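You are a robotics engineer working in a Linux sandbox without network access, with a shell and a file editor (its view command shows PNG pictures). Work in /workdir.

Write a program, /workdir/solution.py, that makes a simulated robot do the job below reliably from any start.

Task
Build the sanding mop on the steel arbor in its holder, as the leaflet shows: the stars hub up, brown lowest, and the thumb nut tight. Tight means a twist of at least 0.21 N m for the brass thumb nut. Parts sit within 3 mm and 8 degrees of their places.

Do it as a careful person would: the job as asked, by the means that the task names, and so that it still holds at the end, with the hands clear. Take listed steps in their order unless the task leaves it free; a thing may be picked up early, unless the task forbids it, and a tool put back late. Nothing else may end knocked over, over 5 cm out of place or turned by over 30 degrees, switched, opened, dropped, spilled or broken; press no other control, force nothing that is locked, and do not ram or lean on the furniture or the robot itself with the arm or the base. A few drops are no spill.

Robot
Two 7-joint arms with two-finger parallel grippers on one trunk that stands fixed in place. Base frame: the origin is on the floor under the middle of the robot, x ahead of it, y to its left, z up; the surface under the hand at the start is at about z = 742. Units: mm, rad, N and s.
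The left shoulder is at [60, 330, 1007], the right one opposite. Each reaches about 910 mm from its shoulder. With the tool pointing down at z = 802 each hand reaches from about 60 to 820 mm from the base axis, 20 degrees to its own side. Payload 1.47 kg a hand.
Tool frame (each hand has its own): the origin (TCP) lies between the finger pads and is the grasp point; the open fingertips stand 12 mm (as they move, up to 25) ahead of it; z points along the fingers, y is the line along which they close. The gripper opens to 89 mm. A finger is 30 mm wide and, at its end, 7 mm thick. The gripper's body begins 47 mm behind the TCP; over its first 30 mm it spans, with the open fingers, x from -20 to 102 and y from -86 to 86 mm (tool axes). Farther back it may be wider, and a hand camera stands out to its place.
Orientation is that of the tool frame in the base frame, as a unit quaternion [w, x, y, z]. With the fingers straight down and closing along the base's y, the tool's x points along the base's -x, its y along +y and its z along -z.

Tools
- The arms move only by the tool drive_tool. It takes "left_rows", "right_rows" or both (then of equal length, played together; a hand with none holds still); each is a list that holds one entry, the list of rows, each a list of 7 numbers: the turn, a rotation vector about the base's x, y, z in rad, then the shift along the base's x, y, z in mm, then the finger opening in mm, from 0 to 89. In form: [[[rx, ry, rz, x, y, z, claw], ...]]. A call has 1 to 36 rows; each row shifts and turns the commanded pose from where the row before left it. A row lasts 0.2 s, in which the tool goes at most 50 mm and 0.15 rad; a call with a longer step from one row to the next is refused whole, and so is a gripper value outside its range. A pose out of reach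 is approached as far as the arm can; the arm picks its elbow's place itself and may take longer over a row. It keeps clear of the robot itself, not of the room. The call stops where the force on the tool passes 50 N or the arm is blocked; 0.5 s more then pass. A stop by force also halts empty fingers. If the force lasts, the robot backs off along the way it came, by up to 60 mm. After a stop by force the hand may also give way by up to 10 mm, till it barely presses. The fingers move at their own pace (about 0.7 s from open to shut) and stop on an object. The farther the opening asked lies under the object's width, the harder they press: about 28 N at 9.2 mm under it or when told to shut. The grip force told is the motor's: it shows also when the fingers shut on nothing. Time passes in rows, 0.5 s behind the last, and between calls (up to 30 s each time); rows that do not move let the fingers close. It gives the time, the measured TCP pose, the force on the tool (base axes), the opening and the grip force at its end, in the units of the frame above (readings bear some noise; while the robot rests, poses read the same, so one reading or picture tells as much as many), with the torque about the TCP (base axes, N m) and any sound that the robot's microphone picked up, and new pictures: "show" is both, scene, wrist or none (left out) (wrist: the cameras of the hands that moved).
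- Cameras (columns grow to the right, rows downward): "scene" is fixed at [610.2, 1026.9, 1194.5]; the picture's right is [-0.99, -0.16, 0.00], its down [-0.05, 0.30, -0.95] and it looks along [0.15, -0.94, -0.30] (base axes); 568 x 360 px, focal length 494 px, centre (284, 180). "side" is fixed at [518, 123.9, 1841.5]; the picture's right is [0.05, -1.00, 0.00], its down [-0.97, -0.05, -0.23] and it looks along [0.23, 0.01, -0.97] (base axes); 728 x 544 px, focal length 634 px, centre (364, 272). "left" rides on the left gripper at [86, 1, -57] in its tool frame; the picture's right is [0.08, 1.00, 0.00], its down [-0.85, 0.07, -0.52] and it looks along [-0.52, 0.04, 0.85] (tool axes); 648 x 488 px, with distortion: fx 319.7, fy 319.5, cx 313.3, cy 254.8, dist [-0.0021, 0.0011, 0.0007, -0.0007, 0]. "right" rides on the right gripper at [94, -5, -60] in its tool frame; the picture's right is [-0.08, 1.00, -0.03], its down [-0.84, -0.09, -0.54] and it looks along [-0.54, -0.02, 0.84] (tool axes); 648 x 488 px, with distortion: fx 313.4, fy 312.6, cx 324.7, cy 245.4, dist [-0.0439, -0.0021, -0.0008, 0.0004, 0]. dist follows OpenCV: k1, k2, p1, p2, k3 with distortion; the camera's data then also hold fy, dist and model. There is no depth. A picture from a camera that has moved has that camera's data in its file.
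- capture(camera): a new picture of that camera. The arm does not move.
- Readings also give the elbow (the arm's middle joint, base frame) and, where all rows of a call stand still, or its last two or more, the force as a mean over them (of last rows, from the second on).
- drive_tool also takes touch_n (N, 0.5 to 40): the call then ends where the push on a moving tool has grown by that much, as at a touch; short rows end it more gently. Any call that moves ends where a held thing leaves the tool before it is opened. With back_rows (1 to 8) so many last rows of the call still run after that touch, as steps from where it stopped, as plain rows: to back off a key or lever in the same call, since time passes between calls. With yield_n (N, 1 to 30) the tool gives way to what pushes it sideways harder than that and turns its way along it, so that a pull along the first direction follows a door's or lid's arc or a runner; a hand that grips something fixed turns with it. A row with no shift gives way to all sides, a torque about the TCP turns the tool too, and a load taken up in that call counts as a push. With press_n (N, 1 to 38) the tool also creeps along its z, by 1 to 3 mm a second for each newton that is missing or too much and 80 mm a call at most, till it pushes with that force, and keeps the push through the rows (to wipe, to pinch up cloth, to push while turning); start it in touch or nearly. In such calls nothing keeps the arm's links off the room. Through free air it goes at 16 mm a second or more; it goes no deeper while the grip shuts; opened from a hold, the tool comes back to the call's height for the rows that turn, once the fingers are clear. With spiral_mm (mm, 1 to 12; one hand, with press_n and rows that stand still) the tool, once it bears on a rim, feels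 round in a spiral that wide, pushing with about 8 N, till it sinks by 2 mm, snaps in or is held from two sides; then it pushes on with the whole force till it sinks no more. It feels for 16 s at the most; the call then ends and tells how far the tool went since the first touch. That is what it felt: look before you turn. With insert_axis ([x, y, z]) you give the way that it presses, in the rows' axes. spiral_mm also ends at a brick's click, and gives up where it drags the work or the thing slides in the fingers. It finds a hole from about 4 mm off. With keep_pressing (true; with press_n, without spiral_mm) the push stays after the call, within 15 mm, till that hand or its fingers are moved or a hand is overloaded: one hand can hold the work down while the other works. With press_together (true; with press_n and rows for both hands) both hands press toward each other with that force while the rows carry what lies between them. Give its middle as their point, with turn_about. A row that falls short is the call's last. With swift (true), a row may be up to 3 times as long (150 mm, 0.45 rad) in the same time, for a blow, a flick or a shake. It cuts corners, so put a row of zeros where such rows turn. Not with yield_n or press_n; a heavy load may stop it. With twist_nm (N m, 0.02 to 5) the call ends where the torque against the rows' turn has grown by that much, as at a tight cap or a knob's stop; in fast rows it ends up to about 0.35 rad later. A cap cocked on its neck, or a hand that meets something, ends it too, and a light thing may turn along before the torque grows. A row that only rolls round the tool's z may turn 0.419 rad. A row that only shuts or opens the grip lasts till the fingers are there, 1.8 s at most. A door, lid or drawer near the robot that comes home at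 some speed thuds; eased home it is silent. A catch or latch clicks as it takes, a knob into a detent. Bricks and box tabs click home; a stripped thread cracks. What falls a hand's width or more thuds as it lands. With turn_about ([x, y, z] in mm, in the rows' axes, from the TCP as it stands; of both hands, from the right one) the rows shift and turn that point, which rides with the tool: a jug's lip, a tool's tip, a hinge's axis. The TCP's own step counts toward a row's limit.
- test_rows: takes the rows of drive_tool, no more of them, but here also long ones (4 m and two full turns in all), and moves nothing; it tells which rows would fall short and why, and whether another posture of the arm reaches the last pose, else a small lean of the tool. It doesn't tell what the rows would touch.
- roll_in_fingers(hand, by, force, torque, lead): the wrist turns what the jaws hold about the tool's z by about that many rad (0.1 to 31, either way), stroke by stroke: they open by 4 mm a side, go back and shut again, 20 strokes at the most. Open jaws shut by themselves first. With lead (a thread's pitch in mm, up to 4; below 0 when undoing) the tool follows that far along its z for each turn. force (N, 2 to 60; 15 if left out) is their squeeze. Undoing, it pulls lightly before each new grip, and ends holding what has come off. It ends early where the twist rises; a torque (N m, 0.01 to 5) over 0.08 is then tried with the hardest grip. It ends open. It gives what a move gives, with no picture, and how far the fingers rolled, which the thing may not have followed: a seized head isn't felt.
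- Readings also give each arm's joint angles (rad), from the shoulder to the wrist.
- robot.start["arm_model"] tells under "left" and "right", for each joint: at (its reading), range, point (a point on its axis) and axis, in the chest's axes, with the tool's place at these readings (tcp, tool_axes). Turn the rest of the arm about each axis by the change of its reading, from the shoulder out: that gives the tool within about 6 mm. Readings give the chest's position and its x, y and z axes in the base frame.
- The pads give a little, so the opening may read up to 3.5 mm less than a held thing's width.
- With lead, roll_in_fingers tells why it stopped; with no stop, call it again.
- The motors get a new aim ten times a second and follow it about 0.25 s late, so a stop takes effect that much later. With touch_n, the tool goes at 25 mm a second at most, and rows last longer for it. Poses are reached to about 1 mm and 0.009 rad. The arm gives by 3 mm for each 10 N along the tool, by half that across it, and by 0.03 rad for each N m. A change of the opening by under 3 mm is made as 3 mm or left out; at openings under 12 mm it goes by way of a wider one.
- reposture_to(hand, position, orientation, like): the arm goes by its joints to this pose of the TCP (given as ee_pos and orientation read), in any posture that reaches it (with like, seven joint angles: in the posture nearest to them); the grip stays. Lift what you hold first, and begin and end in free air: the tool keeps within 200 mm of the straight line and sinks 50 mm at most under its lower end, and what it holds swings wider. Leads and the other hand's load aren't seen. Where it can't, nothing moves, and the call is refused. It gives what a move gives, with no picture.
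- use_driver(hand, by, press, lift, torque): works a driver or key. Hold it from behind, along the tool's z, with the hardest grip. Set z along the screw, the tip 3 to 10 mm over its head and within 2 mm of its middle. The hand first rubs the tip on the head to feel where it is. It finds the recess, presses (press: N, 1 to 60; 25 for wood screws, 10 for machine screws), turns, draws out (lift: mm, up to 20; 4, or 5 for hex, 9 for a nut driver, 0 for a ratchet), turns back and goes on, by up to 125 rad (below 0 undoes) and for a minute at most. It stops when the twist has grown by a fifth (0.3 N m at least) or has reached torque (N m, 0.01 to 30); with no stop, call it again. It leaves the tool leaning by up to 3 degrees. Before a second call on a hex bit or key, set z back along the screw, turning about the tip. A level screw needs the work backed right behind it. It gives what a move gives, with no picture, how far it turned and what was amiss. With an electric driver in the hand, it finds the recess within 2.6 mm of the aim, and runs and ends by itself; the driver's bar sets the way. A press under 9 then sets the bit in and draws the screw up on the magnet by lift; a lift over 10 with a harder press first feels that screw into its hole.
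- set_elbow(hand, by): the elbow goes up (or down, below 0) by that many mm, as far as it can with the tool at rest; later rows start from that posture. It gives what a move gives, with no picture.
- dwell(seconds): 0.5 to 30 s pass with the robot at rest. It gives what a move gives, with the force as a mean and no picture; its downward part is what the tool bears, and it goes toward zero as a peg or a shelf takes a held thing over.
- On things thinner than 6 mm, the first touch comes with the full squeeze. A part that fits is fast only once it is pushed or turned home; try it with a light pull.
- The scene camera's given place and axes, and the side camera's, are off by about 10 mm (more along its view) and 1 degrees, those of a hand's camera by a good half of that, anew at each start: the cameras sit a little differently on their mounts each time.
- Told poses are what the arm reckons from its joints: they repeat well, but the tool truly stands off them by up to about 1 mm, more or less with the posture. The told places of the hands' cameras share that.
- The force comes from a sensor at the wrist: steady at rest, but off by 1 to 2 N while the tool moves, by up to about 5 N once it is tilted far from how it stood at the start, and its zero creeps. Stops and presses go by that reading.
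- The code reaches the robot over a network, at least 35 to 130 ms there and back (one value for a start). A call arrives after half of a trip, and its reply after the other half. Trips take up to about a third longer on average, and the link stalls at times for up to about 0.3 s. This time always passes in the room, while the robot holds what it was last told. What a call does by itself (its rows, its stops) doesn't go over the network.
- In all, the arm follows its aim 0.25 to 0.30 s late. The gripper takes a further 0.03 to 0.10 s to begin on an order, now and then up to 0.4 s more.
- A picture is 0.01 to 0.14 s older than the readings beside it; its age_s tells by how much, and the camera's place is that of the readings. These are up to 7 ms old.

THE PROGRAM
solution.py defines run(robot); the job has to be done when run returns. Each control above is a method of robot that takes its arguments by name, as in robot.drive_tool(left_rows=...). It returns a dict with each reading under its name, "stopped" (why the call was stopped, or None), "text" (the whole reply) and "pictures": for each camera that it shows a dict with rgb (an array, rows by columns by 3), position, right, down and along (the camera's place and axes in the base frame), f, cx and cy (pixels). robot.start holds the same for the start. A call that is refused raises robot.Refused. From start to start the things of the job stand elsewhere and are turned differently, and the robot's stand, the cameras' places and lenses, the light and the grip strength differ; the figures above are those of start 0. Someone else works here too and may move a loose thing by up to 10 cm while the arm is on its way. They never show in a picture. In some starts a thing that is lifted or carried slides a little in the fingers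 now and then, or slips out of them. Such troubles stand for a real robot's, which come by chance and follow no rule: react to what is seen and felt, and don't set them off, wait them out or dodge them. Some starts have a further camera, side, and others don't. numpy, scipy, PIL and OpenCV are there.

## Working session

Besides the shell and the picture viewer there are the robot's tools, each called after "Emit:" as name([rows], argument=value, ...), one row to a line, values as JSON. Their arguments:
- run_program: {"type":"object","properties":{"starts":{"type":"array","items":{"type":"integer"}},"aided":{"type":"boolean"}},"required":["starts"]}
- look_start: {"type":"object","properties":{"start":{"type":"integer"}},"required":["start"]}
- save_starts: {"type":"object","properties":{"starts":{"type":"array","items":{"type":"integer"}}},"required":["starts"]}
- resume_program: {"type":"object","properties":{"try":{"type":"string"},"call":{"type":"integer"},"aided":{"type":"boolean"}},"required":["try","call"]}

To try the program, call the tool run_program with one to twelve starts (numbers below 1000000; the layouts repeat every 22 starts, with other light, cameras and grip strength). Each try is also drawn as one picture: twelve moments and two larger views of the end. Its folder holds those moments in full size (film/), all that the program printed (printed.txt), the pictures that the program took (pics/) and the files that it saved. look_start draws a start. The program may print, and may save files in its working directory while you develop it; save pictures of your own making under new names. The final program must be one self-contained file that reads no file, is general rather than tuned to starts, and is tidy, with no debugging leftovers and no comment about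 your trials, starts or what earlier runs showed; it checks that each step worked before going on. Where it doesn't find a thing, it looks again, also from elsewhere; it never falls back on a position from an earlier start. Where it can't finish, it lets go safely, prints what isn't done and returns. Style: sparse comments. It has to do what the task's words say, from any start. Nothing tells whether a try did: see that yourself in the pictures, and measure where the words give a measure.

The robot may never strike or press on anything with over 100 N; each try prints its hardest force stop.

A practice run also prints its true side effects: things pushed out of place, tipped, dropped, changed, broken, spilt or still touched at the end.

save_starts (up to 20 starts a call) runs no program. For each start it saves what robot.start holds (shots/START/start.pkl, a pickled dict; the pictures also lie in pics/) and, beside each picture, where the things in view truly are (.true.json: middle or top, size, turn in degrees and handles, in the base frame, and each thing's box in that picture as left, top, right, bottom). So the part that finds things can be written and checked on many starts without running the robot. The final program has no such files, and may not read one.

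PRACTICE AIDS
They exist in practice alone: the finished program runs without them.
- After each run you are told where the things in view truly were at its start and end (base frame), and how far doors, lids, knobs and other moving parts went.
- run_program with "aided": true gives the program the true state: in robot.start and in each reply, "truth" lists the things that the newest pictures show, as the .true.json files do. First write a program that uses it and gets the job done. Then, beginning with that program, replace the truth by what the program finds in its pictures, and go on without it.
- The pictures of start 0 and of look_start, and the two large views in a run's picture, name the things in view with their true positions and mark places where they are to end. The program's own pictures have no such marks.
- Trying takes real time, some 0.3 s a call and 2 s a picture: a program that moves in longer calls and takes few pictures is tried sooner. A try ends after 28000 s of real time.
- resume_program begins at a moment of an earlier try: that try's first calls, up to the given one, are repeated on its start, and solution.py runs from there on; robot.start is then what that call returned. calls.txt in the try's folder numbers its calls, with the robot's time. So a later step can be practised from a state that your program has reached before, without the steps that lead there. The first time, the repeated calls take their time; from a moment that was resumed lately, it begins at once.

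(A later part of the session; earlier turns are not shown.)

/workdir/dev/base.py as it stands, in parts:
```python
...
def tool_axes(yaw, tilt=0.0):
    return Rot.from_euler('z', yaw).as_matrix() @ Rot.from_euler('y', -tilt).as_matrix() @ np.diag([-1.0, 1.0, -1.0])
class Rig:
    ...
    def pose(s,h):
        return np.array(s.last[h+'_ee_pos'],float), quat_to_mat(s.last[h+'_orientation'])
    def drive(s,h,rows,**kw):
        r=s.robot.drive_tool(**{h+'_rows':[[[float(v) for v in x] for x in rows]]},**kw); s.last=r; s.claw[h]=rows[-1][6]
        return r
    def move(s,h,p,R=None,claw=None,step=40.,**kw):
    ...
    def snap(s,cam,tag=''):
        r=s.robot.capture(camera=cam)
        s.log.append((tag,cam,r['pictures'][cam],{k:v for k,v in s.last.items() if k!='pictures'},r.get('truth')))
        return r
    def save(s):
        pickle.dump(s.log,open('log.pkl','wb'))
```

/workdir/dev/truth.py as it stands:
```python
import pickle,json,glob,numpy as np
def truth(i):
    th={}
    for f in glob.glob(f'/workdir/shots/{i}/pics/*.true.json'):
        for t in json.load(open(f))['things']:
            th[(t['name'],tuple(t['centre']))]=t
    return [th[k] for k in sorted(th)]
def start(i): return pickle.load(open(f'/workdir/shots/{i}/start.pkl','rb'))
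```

```bash
cd /workdir/runs/003_start2; ls . pics | tr '\n' ' '; tail -n +2 printed.txt | cut -c1-330 | head -90
```

```text
.: calls.txt film film.png log.pkl pics printed.txt solution.py  pics: 000_left.json 000_left.png 000_right.json 000_right.png 000_scene.json 000_scene.png 000_side.json 000_side.png 003_left.json 003_left.png 006_left.json 006_left.png 008_left.json 008_left.png 012_left.json 012_left.png 014_left.json 014_left.png 016_left.json 016_left.png 017_scene.json 017_scene.png 019_left.json 019_left.png 020_scene.json 020_scene.png 024_left.json 024_left.png 027_left.json 027_left.png 032_left.json 032_left.png 034_left.json 034_left.png 039_left.json 039_left.png 041_left.json 041_left.png 046_left.json 046_left.png move left [ 600  480 1050] -> [600.2, 479.8, 1050.4] [0.146, 0.0, 0.989, -0.001] F [0.2, 0.9, 0.6] w 88.8 0.0 None
time_s: 1.7
left_ee_pos: [600.2, 479.8, 1050.4]
left_orientation: [0.146, 0.0, 0.989, -0.001]
left_force: [0.2, 0.9, 0.6]
left_torque: [-0.13, 0.04, -0.06]
left_width: 88.8
left_gripper_force: 0.0
left_joint angles: [-0.866, 0.07, 0.583, 1.82, 0.054, 0.983, 2.829]
left_elbow: [124.1, 360.0, 1296.0]
right_ee_pos: [386.4, 60.3, 1130.7]
right_orientation: [0.0, 0.001, 1.0, 0.0]
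right_force: [0.0, -0.1, 0.2]
right_torque: [0.01, 0.0, 0.0]
right_width: 88.8
right_gripper_force: 0.1
right_joint angles: [0.393, 0.162, 0.548, 1.4, -0.084, 1.604, -2.208]
right_elbow: [134.0, -270.0, 1289.1]
left joints allow a turn about the tool's z of: [6.283, -0.175]
chest position: [0.0, 0.2, 1006.8]
chest axes: [[1.0, 0.0, 0.0], [0.0, 1.0, 0.0], [0.0, 0.0, 1.0]]
['stopped', 'text', 'time_s', 'left_ee_pos', 'left_orientation', 'left_force', 'left_torque', 'left_width', 'left_gripper_force', 'left_joint angles', 'left_elbow', 'right_ee_pos', 'right_orientation', 'right_force', 'right_torque', 'right_width', 'right_gripper_force', 'right_joint angles', 'right_elbow', "left joints allow a t
move left [ 720  320 1000] -> [720.4, 319.5, 999.9] [0.176, 0.001, 0.984, -0.001] F [-0.1, 0.3, 0.1] w 88.8 0.1 None
taken ['stopped', 'text', 'taken', 'truth', 'pictures']
move left [780 320 980] -> [779.0, 320.5, 979.5] [0.177, 0.001, 0.984, 0.003] F [0.2, 0.6, -0.2] w 88.8 0.1 None
move left [760 320 900] -> [760.3, 319.9, 901.2] [0.173, -0.004, 0.985, 0.001] F [0.0, 0.7, 0.3] w 88.8 0.0 None
move left [ 760  320 1000] -> [760.4, 320.0, 998.4] [0.174, 0.0, 0.985, -0.001] F [0.0, 0.5, 0.5] w 88.8 0.1 None
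move left [ 560  307 1000] -> [559.7, 307.1, 1000.0] [0.002, 0.001, 1.0, -0.002] F [-0.6, 0.4, -0.2] w 88.8 0.0 None
move left [560 307 930] -> [559.7, 306.7, 931.3] [-0.003, 0.001, 1.0, 0.0] F [-0.5, 0.1, 0.1] w 88.8 0.1 None
move left [560 307 890] -> [560.6, 307.3, 889.4] [-0.001, 0.002, 1.0, 0.0] F [0.0, 0.0, 0.0] w 88.8 0.1 None
move left [560 307 820] -> [561.3, 307.6, 852.4] [0.0, 0.002, 1.0, -0.001] F [0.0, 0.2, 0.3] w 88.8 0.0 stopped in row 16 (left hand): the force on the tool changed by as much as was asked; the commanded pose now lies on the row's line, as far along as the tool got
time_s: 18.4
left_ee_pos: [561.3, 307.6, 852.4]
left_orientation: [0.0, 0.002, 1.0, -0.001]
left_force: [0.0, 0.2, 0.3]
left_torque: [-0.02, 0.0, -0.01]
left_width: 88.8
left_gripper_force: 0.0
left_joint angles: [0.916, 0.405, -0.932, 2.059, 0.426, 0.878, 2.882]
left_elbow: [180.9, 241.2, 1264.1]
right_ee_pos: [386.4, 60.5, 1130.6]
right_orientation: [-0.001, 0.001, 1.0, 0.0]
right_force: [-0.1, 0.2, 0.1]
right_torque: [-0.03, -0.01, 0.0]
right_width: 88.8
right_gripper_force: 0.0
right_joint angles: [0.393, 0.162, 0.55, 1.398, -0.084, 1.606, -2.208]
right_elbow: [134.0, -270.0, 1289.1]
left joints allow a turn about the tool's z of: [6.283, -0.349]
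chest position: [0.0, 0.2, 1006.8]
chest axes: [[1.0, 0.0, 0.0], [0.0, 1.0, 0.0], [0.0, 0.0, 1.0]]
stopped in row 16 (left hand): the force on the tool changed by as much as was asked; the commanded pose now lies on the row's line, as far along as the tool got
move left [560 307 960] -> [559.2, 307.0, 960.3] [0.0, 0.002, 1.0, -0.001] F [0.1, 0.1, 0.2] w 88.8 0.1 None
move left [456 453 960] -> [456.6, 452.0, 959.2] [0.001, -0.002, 1.0, 0.0] F [0.1, 0.2, -0.1] w 60.0 0.0 None
move left [456 453 850] -> [456.6, 452.3, 850.7] [-0.003, -0.001, 1.0, 0.003] F [-0.1, 0.1, 0.2] w 60.0 0.0 None
move left [456 453 785] -> [455.0, 454.0, 783.8] [0.001, -0.001, 1.0, -0.001] F [0.0, 0.1, 0.4] w 60.0 0.0 None
move left [456 453 960] -> [456.2, 453.9, 960.0] [0.002, -0.001, 1.0, 0.0] F [0.1, -0.1, -0.1] w 60.0 0.1 None
move left [380 569 960] -> [380.5, 568.1, 960.5] [0.001, 0.001, 1.0, 0.0] F [0.2, 0.0, -0.1] w 60.0 0.0 None
move left [380 569 850] -> [380.0, 569.5, 849.7] [0.0, 0.001, 1.0, 0.001] F [0.0, 0.0, 0.2] w 60.0 0.1 None
move left [380 569 785] -> [379.9, 568.8, 785.6] [-0.003, 0.001, 1.0, -0.002] F [0.0, -0.6, 0.3] w 60.0 0.1 None
move left [380 569 960] -> [379.3, 568.7, 959.6] [-0.001, 0.0, 1.0, 0.001] F [-0.3, 0.2, -0.6] w 60.0 0.0 None
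move left [582 546 960] -> [582.7, 545.4, 959.3] [0.003, 0.001, 1.0, -0.001] F [0.1, -0.1, -0.2] w 60.0 0.0 None
move left [582 546 850] -> [581.6, 546.0, 850.5] [0.0, 0.0, 1.0, 0.002] F [0.0, -0.6, 0.4] w 60.0 0.1 None
move left [582 546 785] -> [582.2, 547.0, 785.5] [0.0, -0.001, 1.0, 0.002] F [0.2, 0.2, 0.7] w 60.0 0.1 None
move left [582 546 960] -> [581.4, 545.5, 959.7] [-0.002, -0.001, 1.0, -0.003] F [-0.2, 0.0, 0.1] w 60.0 0.0 None
move left [572 405 960] -> [573.3, 405.6, 960.3] [0.0, 0.0, 1.0, 0.003] F [0.0, -0.1, 0.0] w 60.0 0.2 None
move left [572 405 850] -> [572.2, 405.6, 850.2] [0.001, 0.0, 1.0, -0.002] F [0.1, 0.2, 0.4] w 60.0 0.1 None
move left [572 405 960] -> [570.7, 404.5, 959.2] [0.002, 0.0, 1.0, -0.001] F [0.0, 0.1, 0.1] w 60.0 0.0 None
move left [480 540 960] -> [481.2, 540.1, 960.6] [-0.002, 0.001, 1.0, -0.001] F [0.2, -0.2, -0.1] w 60.0 0.0 None
move left [480 540 785] -> [480.9, 539.9, 785.1] [0.0, 0.001, 1.0, 0.0] F [0.3, 0.2, 0.2] w 88.8 0.1 None
move left [480 540 740] -> [480.4, 540.1, 754.2] [0.0, 0.001, 1.0, 0.0] F [-0.1, 0.0, 0.3] w 88.8 0.6 stopped in row 17 (left hand): the force on the tool changed by as much as was asked; the commanded pose now lies on the row's line, as far along as the tool got
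89 [480.4, 540.1, 754.3] [0.0, -0.1, 0.4] 88.8
move left [480 540 785] -> [479.5, 539.7, 785.0] [0.001, 0.001, 1.0, 0.0] F [0.0, 0.1, 0.1] w 88.8 0.1 None
move left [480 540 785] -> [480.6, 539.5, 784.9] [0.0, 0.001, 1.0, 0.0] F [-0.2, 0.1, 0.2] w 60.0 0.1 None
move left [480 540 740] -> [480.8, 539.3, 763.0] [0.0, 0.001, 1.0, 0.0] F [0.1, 0.0, 0.3] w 60.0 0.0 stopped in row 13 (left hand): the force on the tool changed by as much as was asked; the commanded pose now lies on the row's line, as far along as the tool got
60 [480.6, 539.3, 763.0] [-0.2, 0.0, 0.2] 60.0
move left [480 540 785] -> [479.5, 540.2, 785.0] [0.0, 0.001, 1.0, 0.0] F [-0.2, 0.0, -0.1] w 60.0 0.2 None
move left [480 540 785] -> [479.9, 540.4, 785.2] [0.001, -0.004, 1.0, 0.0] F [-0.3, 0.0, 0.2] w 50.0 0.1 None
move left [480 540 740] -> [480.2, 540.2, 764.7] [0.0, -0.004, 1.0, 0.0] F [0.0, -0.1, 0.3] w 50.0 0.0 stopped in row 12 (left hand): the force on the tool changed by as much as was asked; the commanded pose now lies on the row's line, as far along as the tool got
50 [480.1, 540.2, 764.7] [0.1, 0.0, 0.2] 50.0
move left [480 540 785] -> [480.1, 539.3, 785.0] [0.001, -0.004, 1.0, 0.0] F [-0.1, 0.0, 0.1] w 50.0 0.0 None
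move left [480 540 785] -> [479.7, 540.7, 785.2] [0.001, 0.001, 1.0, 0.0] F [0.1, 0.0, 0.1] w 40.0 0.1 None
move left [480 540 740] -> [479.9, 540.6, 765.9] [0.001, 0.001, 1.0, 0.0] F [-0.2, -0.1, 0.5] w 40.0 0.0 stopped in row 12 (left hand): the force on the tool changed by as much as was asked; the commanded pose now lies on the row's line, as far along as the tool got
40 [480.0, 540.7, 765.9] [0.0, 0.1, 0.4] 40.0
move left [480 540 785] -> [479.0, 539.8, 785.3] [0.001, 0.0, 1.0, 0.001] F [-0.4, -0.5, -0.1] w 40.0 0.1 None
move left [480 540 785] -> [480.8, 539.8, 784.7] [-0.003, 0.001, 1.0, 0.002] F [0.1, 0.1, 0.1] w 30.0 0.3 None
move left [480 540 740] -> [480.6, 540.6, 767.0] [-0.003, 0.001, 1.0, 0.002] F [-0.1, 0.1, 0.1] w 30.0 0.1 stopped in row 11 (left hand): the force on the tool changed by as much as was asked; the commanded pose now lies on the row's line, as far along as the tool got
30 [480.6, 540.7, 767.1] [0.0, -0.1, 0.2] 30.0
move left [480 540 785] -> [480.0, 538.9, 784.6] [-0.003, 0.001, 1.0, 0.0] F [0.4, -0.8, -0.1] w 30.0 0.0 None
move left [480 540 785] -> [480.0, 540.4, 785.5] [0.003, 0.001, 1.0, 0.002] F [0.0, 0.0, 0.0] w 20.0 0.1 None
```

View /workdir/runs/003_start2/film.png

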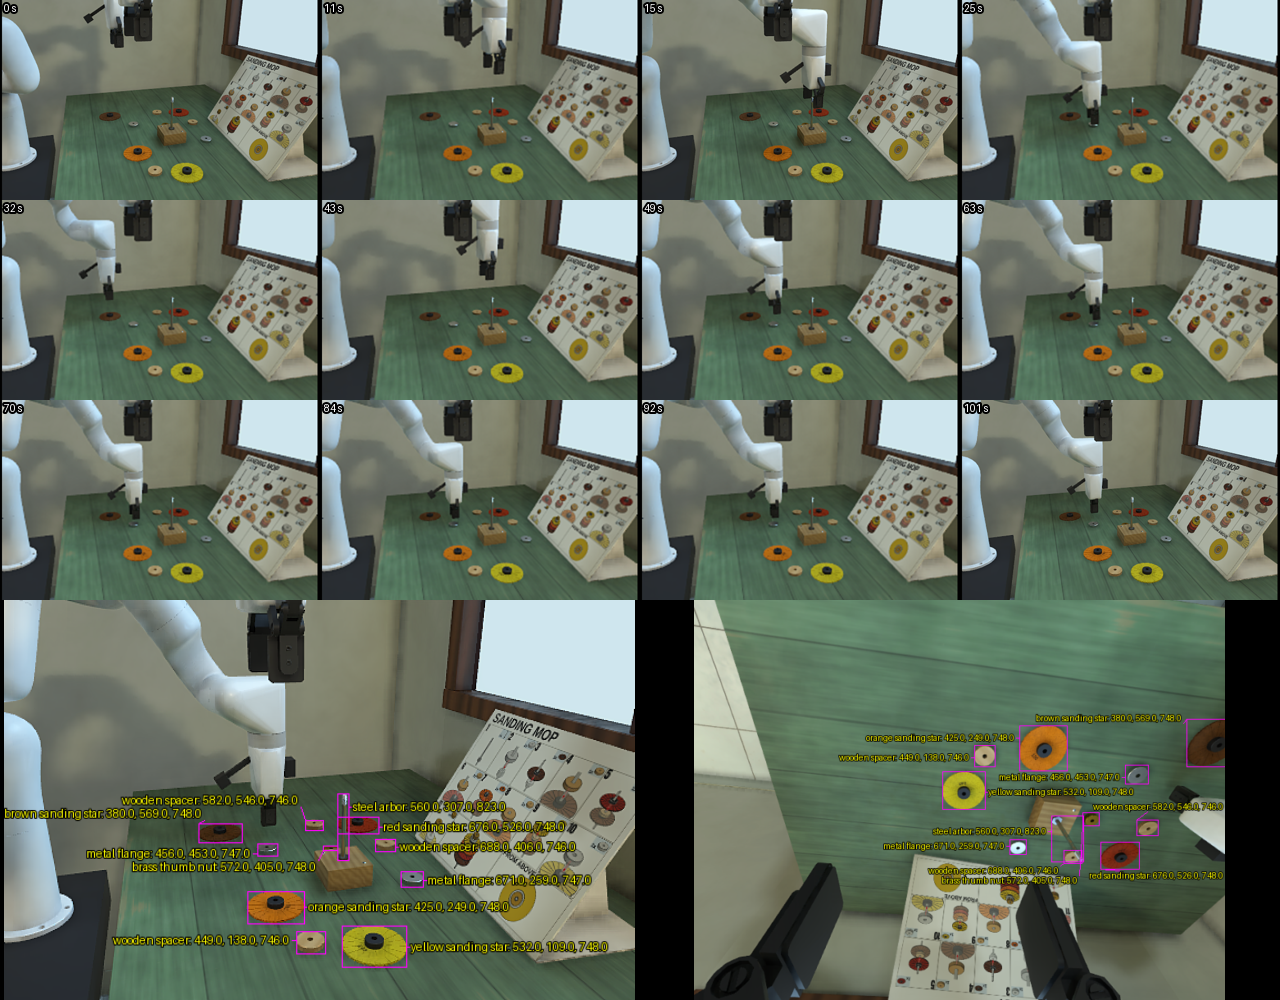

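```bash
cd /workdir; cat > dev/mont.py <<'E'
import sys,cv2,numpy as np
def mont(ims,out,cols=3,scale=1.0):
    ims=[cv2.resize(i,None,fx=scale,fy=scale,interpolation=cv2.INTER_CUBIC if scale>1 else cv2.INTER_AREA) for i in ims]
    H=max(i.shape[0] for i in ims);W=max(i.shape[1] for i in ims)
    ims=[cv2.copyMakeBorder(i,0,H-i.shape[0],0,W-i.shape[1],0) for i in ims]
    while len(ims)%cols: ims.append(np.zeros_like(ims[0]))
    cv2.imwrite(out,np.vstack([np.hstack(ims[k:k+cols]) for k in range(0,len(ims),cols)]))
if __name__=='__main__':
    out,cols,scale=sys.argv[1],int(sys.argv[2]),float(sys.argv[3])
    ims=[]
    for f in sys.argv[4:]:
        im=cv2.imread(f)
        if 'left' in f or 'right' in f: im=im[::-1,::-1].copy()
        cv2.putText(im,f.split('/')[-1][:-4],(3,15),0,0.5,(255,0,255),1)
        ims.append(im)
    mont(ims,out,cols,scale)
E
P=runs/003_start2/pics; python3 dev/mont.py /tmp/a.png 2 1.5 $P/003_left.png $P/006_left.png;  python3 dev/mont.py /tmp/b.png 3 1 $P/0{12,14,16,24,27,34,41,46}_left.png $P/020_scene.png
```

```text
(no output)
```

View /tmp/a.png

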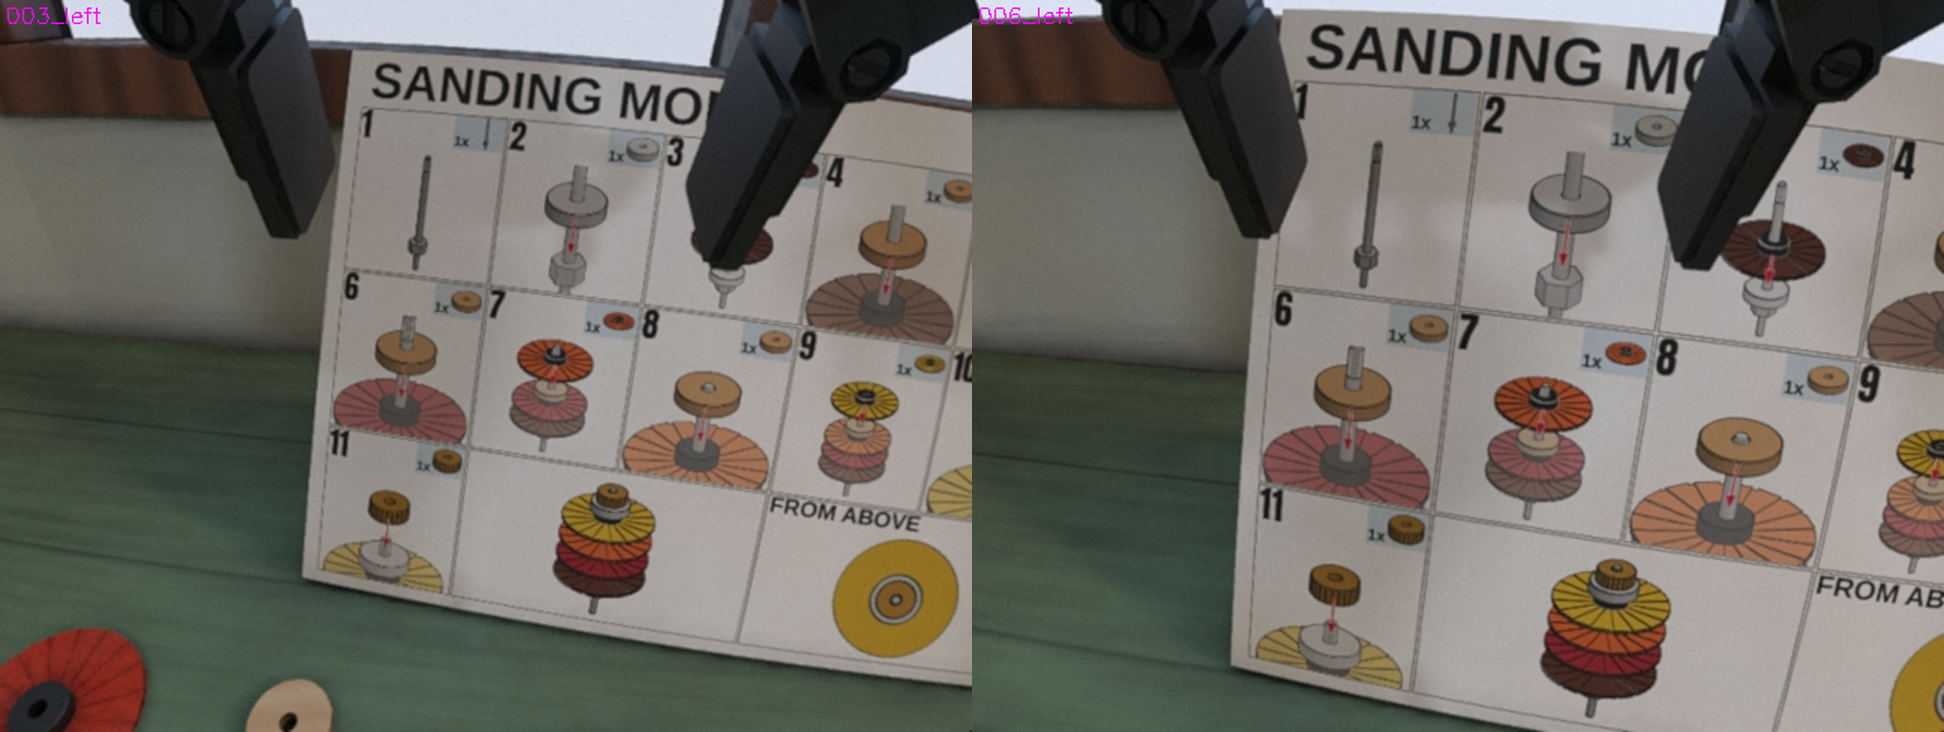

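View /tmp/b.png

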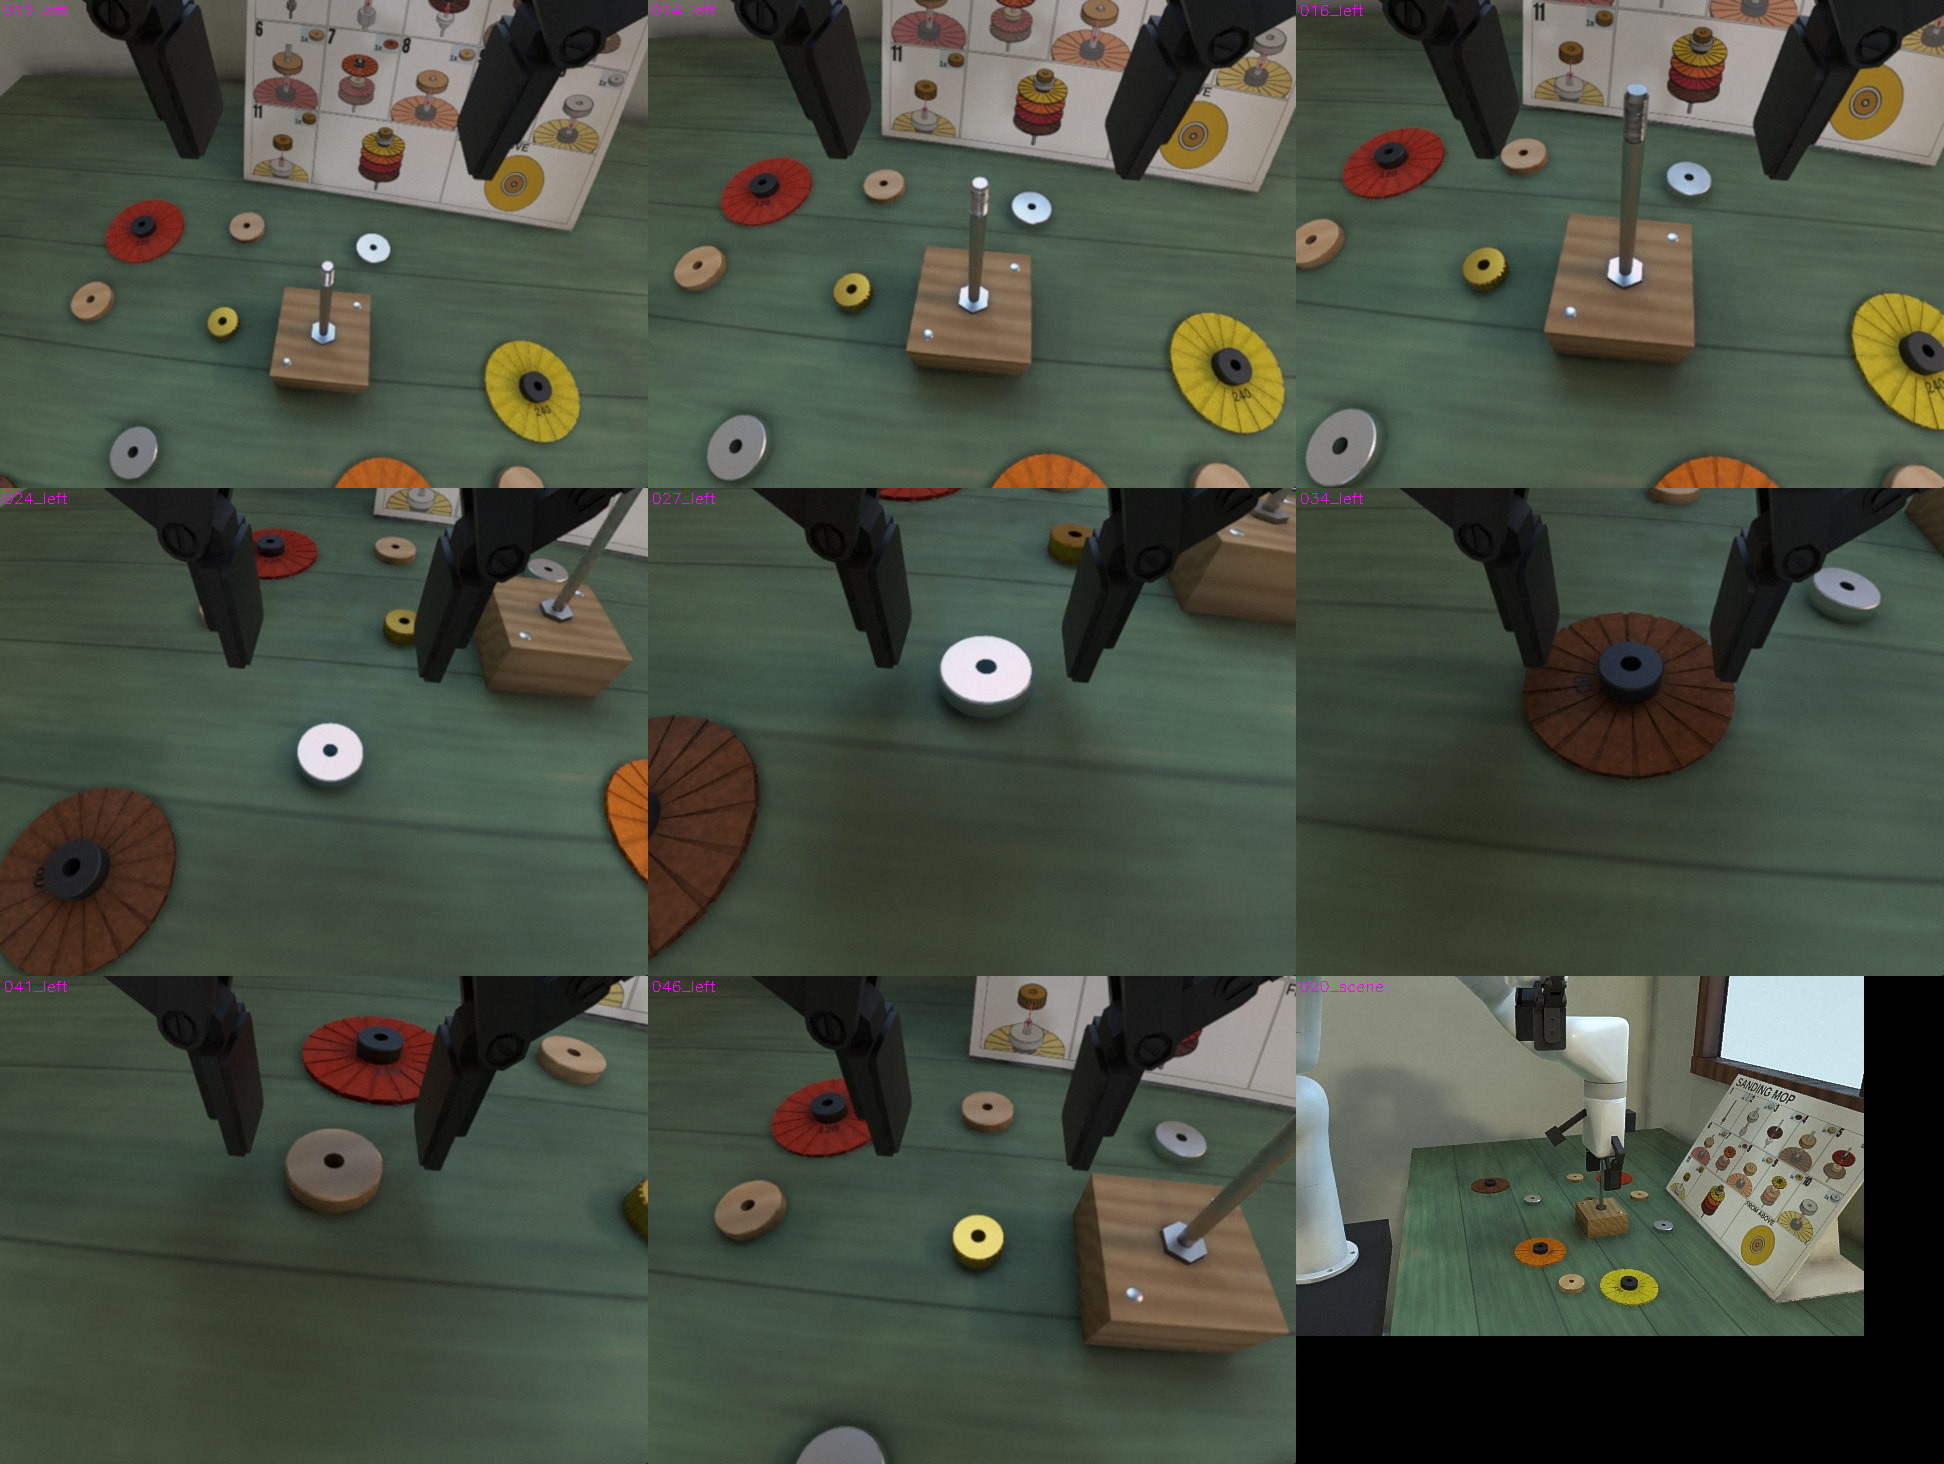

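Emit:
save_starts(starts=[44,66,88,110,132,154,41,63,85,107,129,58,80,45,56,220000,500016,40,42,43])

```text
shots/44: start.pkl, pics/000_scene.true.json, pics/000_right.true.json, pics/000_left.true.json, pics/000_side.true.json
shots/66: start.pkl, pics/000_scene.true.json, pics/000_right.true.json, pics/000_left.true.json, pics/000_side.true.json
shots/88: start.pkl, pics/000_scene.true.json, pics/000_right.true.json, pics/000_left.true.json, pics/000_side.true.json
shots/110: start.pkl, pics/000_scene.true.json, pics/000_right.true.json, pics/000_left.true.json, pics/000_side.true.json
shots/132: start.pkl, pics/000_scene.true.json, pics/000_right.true.json, pics/000_left.true.json, pics/000_side.true.json
shots/154: start.pkl, pics/000_scene.true.json, pics/000_right.true.json, pics/000_left.true.json, pics/000_side.true.json
shots/41: start.pkl, pics/000_scene.true.json, pics/000_right.true.json, pics/000_left.true.json, pics/000_side.true.json
shots/63: start.pkl, pics/000_scene.true.json, pics/000_right.true.json, pics/000_left.true.json, pics/000_side.true.json
shots/85: start.pkl, pics/000_scene.true.json, pics/000_right.true.json, pics/000_left.true.json, pics/000_side.true.json
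shots/107: start.pkl, pics/000_scene.true.json, pics/000_right.true.json, pics/000_left.true.json, pics/000_side.true.json
shots/129: start.pkl, pics/000_scene.true.json, pics/000_right.true.json, pics/000_left.true.json, pics/000_side.true.json
shots/58: start.pkl, pics/000_scene.true.json, pics/000_right.true.json, pics/000_left.true.json, pics/000_side.true.json
shots/80: start.pkl, pics/000_scene.true.json, pics/000_right.true.json, pics/000_left.true.json, pics/000_side.true.json
shots/45: start.pkl, pics/000_scene.true.json, pics/000_right.true.json, pics/000_left.true.json, pics/000_side.true.json
shots/56: start.pkl, pics/000_scene.true.json, pics/000_right.true.json, pics/000_left.true.json, pics/000_side.true.json
shots/220000: start.pkl, pics/000_scene.true.json, pics/000_right.true.json, pics/000_left.true.json, pics/000_side.true.json
shots/500016: start.pkl, pics/000_scene.true.json, pics/000_right.true.json, pics/000_left.true.json, pics/000_side.true.json
shots/40: start.pkl, pics/000_scene.true.json, pics/000_right.true.json, pics/000_left.true.json, pics/000_side.true.json
shots/42: start.pkl, pics/000_scene.true.json, pics/000_right.true.json, pics/000_left.true.json, pics/000_side.true.json
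shots/43: start.pkl, pics/000_scene.true.json, pics/000_right.true.json, pics/000_left.true.json, pics/000_side.true.json
```

```bash
cd /workdir; cat > /tmp/a.py <<'E'
import sys,os; sys.path.insert(0,'/workdir/dev')
from truth import *
ids=sorted([int(x) for x in os.listdir('shots')],key=lambda i:(i%22,i))
for i in ids:
    s=start(i); T=truth(i)
    d=lambda t,y:int(np.hypot(t['centre'][0]-60,t['centre'][1]-y))
    a=[t for t in T if 'arbor' in t['name']]
    print(i%22,i,len(s['pictures']),T[0]['centre'],'arbor',[(d(t,330),d(t,-330)) for t in a],'far',[(t['name'].split()[0],d(t,330),d(t,-330)) for t in T if d(t,330)>712])
E
python3 /tmp/a.py
```

```text
0 0 4 [880.0, 1.0, 748.0] arbor [] far [('brass', 883, 884), ('brown', 873, 819), ('metal', 922, 739), ('orange', 974, 1069), ('red', 972, 1178), ('yellow', 825, 1008)]
0 22 4 [892.0, -69.0, 751.0] arbor [] far [('brass', 922, 871), ('brown', 917, 812), ('metal', 724, 636), ('metal', 975, 745), ('orange', 1001, 1051), ('red', 986, 1150), ('wooden', 725, 753), ('yellow', 846, 979)]
0 44 4 [705.0, 131.0, 745.0] arbor [(568, 743)] far [('brown', 719, 764), ('metal', 858, 783)]
0 66 4 [880.0, 1.0, 753.0] arbor [] far [('brass', 883, 884), ('brown', 873, 819), ('metal', 922, 739), ('orange', 974, 1069), ('red', 972, 1178), ('yellow', 825, 1008)]
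0 88 4 [880.0, 1.0, 752.0] arbor [] far [('brass', 883, 884), ('brown', 873, 819), ('metal', 922, 739), ('orange', 974, 1069), ('red', 972, 1178), ('yellow', 825, 1008)]
0 110 4 [705.0, 131.0, 740.0] arbor [(568, 743)] far [('brown', 719, 764), ('metal', 858, 783)]
0 132 4 [892.0, -69.0, 738.0] arbor [] far [('brass', 922, 871), ('brown', 917, 812), ('metal', 724, 636), ('metal', 975, 745), ('orange', 1001, 1051), ('red', 986, 1150), ('wooden', 725, 753), ('yellow', 846, 979)]
0 154 4 [880.0, 1.0, 753.0] arbor [] far [('brass', 883, 884), ('brown', 873, 819), ('metal', 922, 739), ('orange', 974, 1069), ('red', 972, 1178), ('yellow', 825, 1008)]
0 220000 4 [705.0, 131.0, 743.0] arbor [(568, 743)] far [('brown', 719, 764), ('metal', 858, 783)]
0 500016 4 [880.0, 1.0, 749.0] arbor [] far [('brass', 883, 884), ('brown', 873, 819), ('metal', 922, 739), ('orange', 974, 1069), ('red', 972, 1178), ('yellow', 825, 1008)]
1 1 4 [544.0, 351.0, 752.0] arbor [(622, 847)] far [('brown', 793, 1180)]
1 23 4 [544.0, 351.0, 736.0] arbor [(622, 847)] far [('brown', 793, 1180)]
1 45 4 [544.0, 351.0, 739.0] arbor [(622, 847)] far [('brown', 793, 1180)]
2 2 4 [572.0, 405.0, 748.0] arbor [(500, 809)] far []
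2 24 4 [572.0, 405.0, 746.0] arbor [(500, 809)] far []
3 3 4 [472.0, 213.0, 749.0] arbor [(520, 800)] far []
3 25 4 [472.0, 213.0, 754.0] arbor [(520, 800)] far []
4 4 4 [660.0, -44.0, 738.0] arbor [(581, 664)] far [('yellow', 734, 529)]
4 26 4 [660.0, -44.0, 748.0] arbor [(581, 664)] far [('yellow', 733, 529)]
5 5 4 [720.0, 312.0, 743.0] arbor [(519, 783)] far []
5 27 4 [720.0, 312.0, 743.0] arbor [(519, 783)] far []
6 6 4 [564.0, 322.0, 737.0] arbor [(524, 904)] far []
6 28 4 [564.0, 322.0, 751.0] arbor [(524, 904)] far []
7 7 4 [670.0, 190.0, 737.0] arbor [(557, 646)] far [('orange', 765, 660), ('wooden', 786, 582)]
7 29 4 [670.0, 190.0, 739.0] arbor [(557, 646)] far [('orange', 765, 660), ('wooden', 786, 582)]
8 8 4 [359.0, 301.0, 749.0] arbor [(521, 812)] far []
8 30 4 [359.0, 301.0, 749.0] arbor [(521, 812)] far []
9 9 4 [587.0, 214.0, 755.0] arbor [(570, 861)] far [('metal', 715, 1013), ('red', 744, 1089)]
9 31 4 [587.0, 214.0, 749.0] arbor [] far [('metal', 715, 1013), ('red', 744, 1089)]
10 10 4 [453.0, -56.0, 750.0] arbor [(564, 655)] far [('wooden', 766, 699)]
10 32 4 [453.0, -56.0, 744.0] arbor [(564, 655)] far [('wooden', 766, 699)]
11 11 4 [670.0, -94.0, 745.0] arbor [(594, 643)] far [('brass', 742, 654), ('brown', 820, 607), ('wooden', 714, 687)]
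11 33 4 [670.0, -94.0, 750.0] arbor [(594, 643)] far [('brass', 742, 654), ('brown', 820, 607), ('wooden', 714, 687)]
12 12 4 [592.0, 216.0, 740.0] arbor [(599, 916)] far [('orange', 783, 1221)]
12 34 4 [592.0, 216.0, 737.0] arbor [(598, 916)] far [('orange', 784, 1221)]
12 56 4 [592.0, 216.0, 738.0] arbor [(599, 916)] far [('orange', 783, 1221)]
13 13 4 [664.0, 198.0, 752.0] arbor [(512, 811)] far []
13 35 4 [664.0, 199.0, 744.0] arbor [(511, 810)] far []
14 14 4 [491.0, 264.0, 745.0] arbor [(582, 938)] far [('red', 810, 1234)]
14 36 4 [483.0, 164.0, 737.0] arbor [] far [('red', 768, 1151)]
14 58 4 [483.0, 164.0, 738.0] arbor [(569, 856)] far [('red', 768, 1151)]
14 80 4 [483.0, 164.0, 755.0] arbor [(569, 856)] far [('red', 767, 1150)]
15 15 4 [683.0, 449.0, 748.0] arbor [(509, 918)] far []
15 37 4 [683.0, 449.0, 756.0] arbor [(509, 918)] far []
16 16 4 [421.0, 254.0, 744.0] arbor [(518, 836)] far []
16 38 4 [421.0, 254.0, 754.0] arbor [(518, 835)] far []
17 17 4 [473.0, 474.0, 752.0] arbor [(524, 889)] far []
17 39 4 [473.0, 474.0, 742.0] arbor [(524, 889)] far []
18 18 4 [562.0, 170.0, 744.0] arbor [(581, 668)] far [('orange', 763, 571)]
18 40 4 [562.0, 170.0, 743.0] arbor [(581, 668)] far [('orange', 763, 571)]
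19 19 4 [701.0, 138.0, 737.0] arbor [(679, 888)] far [('metal', 805, 891), ('orange', 754, 1026), ('red', 854, 784), ('wooden', 793, 996), ('yellow', 718, 1079)]
19 41 4 [602.0, 154.0, 738.0] arbor [(579, 826)] far [('red', 760, 697)]
19 63 4 [701.0, 138.0, 738.0] arbor [(679, 888)] far [('metal', 805, 891), ('orange', 754, 1026), ('red', 854, 784), ('wooden', 793, 996), ('yellow', 718, 1079)]
19 85 4 [602.0, 154.0, 755.0] arbor [(579, 826)] far [('red', 760, 697)]
19 107 4 [602.0, 154.0, 754.0] arbor [(579, 826)] far [('red', 760, 697)]
19 129 4 [701.0, 138.0, 736.0] arbor [(679, 888)] far [('metal', 805, 891), ('orange', 754, 1026), ('red', 854, 784), ('wooden', 793, 996), ('yellow', 718, 1079)]
20 20 4 [699.0, 254.0, 744.0] arbor [(574, 705)] far [('wooden', 788, 767)]
20 42 4 [699.0, 254.0, 749.0] arbor [(574, 705)] far [('wooden', 788, 767)]
21 21 4 [778.0, 60.0, 754.0] arbor [(537, 889)] far [('brass', 767, 817)]
21 43 4 [779.0, 59.0, 744.0] arbor [(538, 890)] far [('brass', 768, 817)]
```

```bash
cd /workdir; cat > /tmp/a.py <<'E'
import sys,os; sys.path.insert(0,'/workdir/dev')
from truth import *
from mont import mont
import cv2
ims=[]
for i in list(range(22))+[44,41]:
    s=start(i); T=truth(i); p=s['pictures']['side']; z=T[0]['foot_top_z'][0]
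    X,Y=np.meshgrid(np.arange(1300,-50,-4.5),np.arange(950,-550,-4.5),indexing='ij')
    d=np.stack([X,Y,X*0+z],-1)-p['position']
    u=p['cx']+p['f']*(d@p['right'])/(d@p['along']);v=p['cy']+p['f']*(d@p['down'])/(d@p['along'])
    im=cv2.remap(p['rgb'][:,:,::-1],u.astype('f4'),v.astype('f4'),cv2.INTER_LINEAR)
    for y in (330,-330):
        c=(int((950-y)/4.5),int((1300-60)/4.5)); cv2.circle(im,c,4,(255,0,255),-1); cv2.circle(im,c,int(715/4.5),(255,0,255),1)
    cv2.putText(im,str(i),(5,25),0,0.8,(255,0,255),2); ims.append(im)
mont(ims,'/tmp/a.png',6)
E
python3 /tmp/a.py
cat > dev/e2.py <<'E'
SH={'left':np.array([60,330.]),'right':np.array([60,-330.])}
def axes(h,p,roll=0.,lean=0.):
    hd=math.atan2(p[1]-SH[h][1],p[0]-SH[h][0])
    return Rot.from_euler('ZYZ',[hd,-lean,roll]).as_matrix()@np.diag([1.,-1,-1])
def q(R):
    x=Rot.from_matrix(R).as_quat(); return [x[3],*x[:3]]
def tail(r): return r['text'].split('chest axes')[1].split('\n',1)[1:]
def run(robot):
    g=Rig(robot)
    h='left'
    for hh,p in (('right',[300,-330,1100]),('left',[420,420,1060])):
        for roll in (2.0,0.0):
            r=g.move(hh,p,axes(hh,p,roll*np.sign(robot.start[hh+'_joint angles'][6])*(1 if hh=='left' else -1)))
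            print(r[hh+'_joint angles'])
    # look at left hand with right camera
    g.move('left',[420,250,1000],tool_axes(math.pi,0),claw=60)
    p=[420,-50,1050]
    R=Rot.from_euler('ZY',[math.pi/2,-1.57-0.4]).as_matrix()@np.diag([1.,-1,-1])
    r=g.move('right',p,R); print(r['right_joint angles'],tail(r)); g.snap('right','hand')
    g.move('left',[420,250,1000],tool_axes(math.pi*1.5,0),claw=60); g.snap('right','hand')
    p=[300,-330,1100]; r=g.move('right',p,axes('right',p)); print(r['right_joint angles'])
    A=np.array([560.,307.]);T=742
    RA=axes(h,A,0)
    for name,p,dia,lift in [('flange',(456,453),38,1),('brown',(380,569),26,4),('spacer',(582,546),40,1)]:
        r=g.move(h,[*p,960],axes(h,p,0),claw=dia+20); print(r[h+'_joint angles'])
        g.move(h,[*p,800],axes(h,p,0))
        g.move(h,[*p,T+24.5+lift],axes(h,p,0),step=10)
        g.move(h,[*p,T+24.5+lift],axes(h,p,0),step=10)
        g.move(h,[*p,T+24.5+lift],axes(h,p,0),step=10)
        r=g.drive(h,[[0,0,0,0,0,0,dia-10]]); print('grip',r[h+'_ee_pos'],r[h+'_width'],r[h+'_gripper_force'],r[h+'_force'],tail(r)); g.snap(h,'grip')
        g.move(h,[*p,960],axes(h,p,0))
        r=g.move(h,[*A,950],RA); print(r[h+'_joint angles']); g.snap(h,'held')
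        g.move(h,[*A,T+157+25.5+lift+3],RA,step=10)
        g.move(h,[*A,T+157+25.5+lift+3],RA,step=10)
        g.move(h,[*A,T+157+25.5+lift+3],RA,step=10); r=g.snap(h,'held'); print([t for t in r['truth'] if t['centre'][2]>800])
        r=g.move(h,[*A,T+157+25.5+lift-15],step=1,touch_n=3)
        if r['stopped']:
            r=g.drive(h,[[0,0,0,0,0,0,g.claw[h]]]*3,press_n=8,spiral_mm=3); print('spiral',r[h+'_ee_pos'],r[h+'_force'],r['time_s'],tail(r))
        g.snap(h,'on')
        x,y,z=g.pose(h)[0]
        r=g.move(h,[x,y,T+157-44],step=4,touch_n=6); g.snap(h,'low')
        r=g.drive(h,[[0,0,0,0,0,0,dia+10]]); print('open',tail(r))
        r=g.move(h,[x,y,960]); print(tail(r)); r=g.snap(h,'after'); print([t for t in r['truth'] if t['centre'][2]>770])
    g.save()
E
cat dev/base.py dev/e2.py > solution.py
```

```text
(no output)
```

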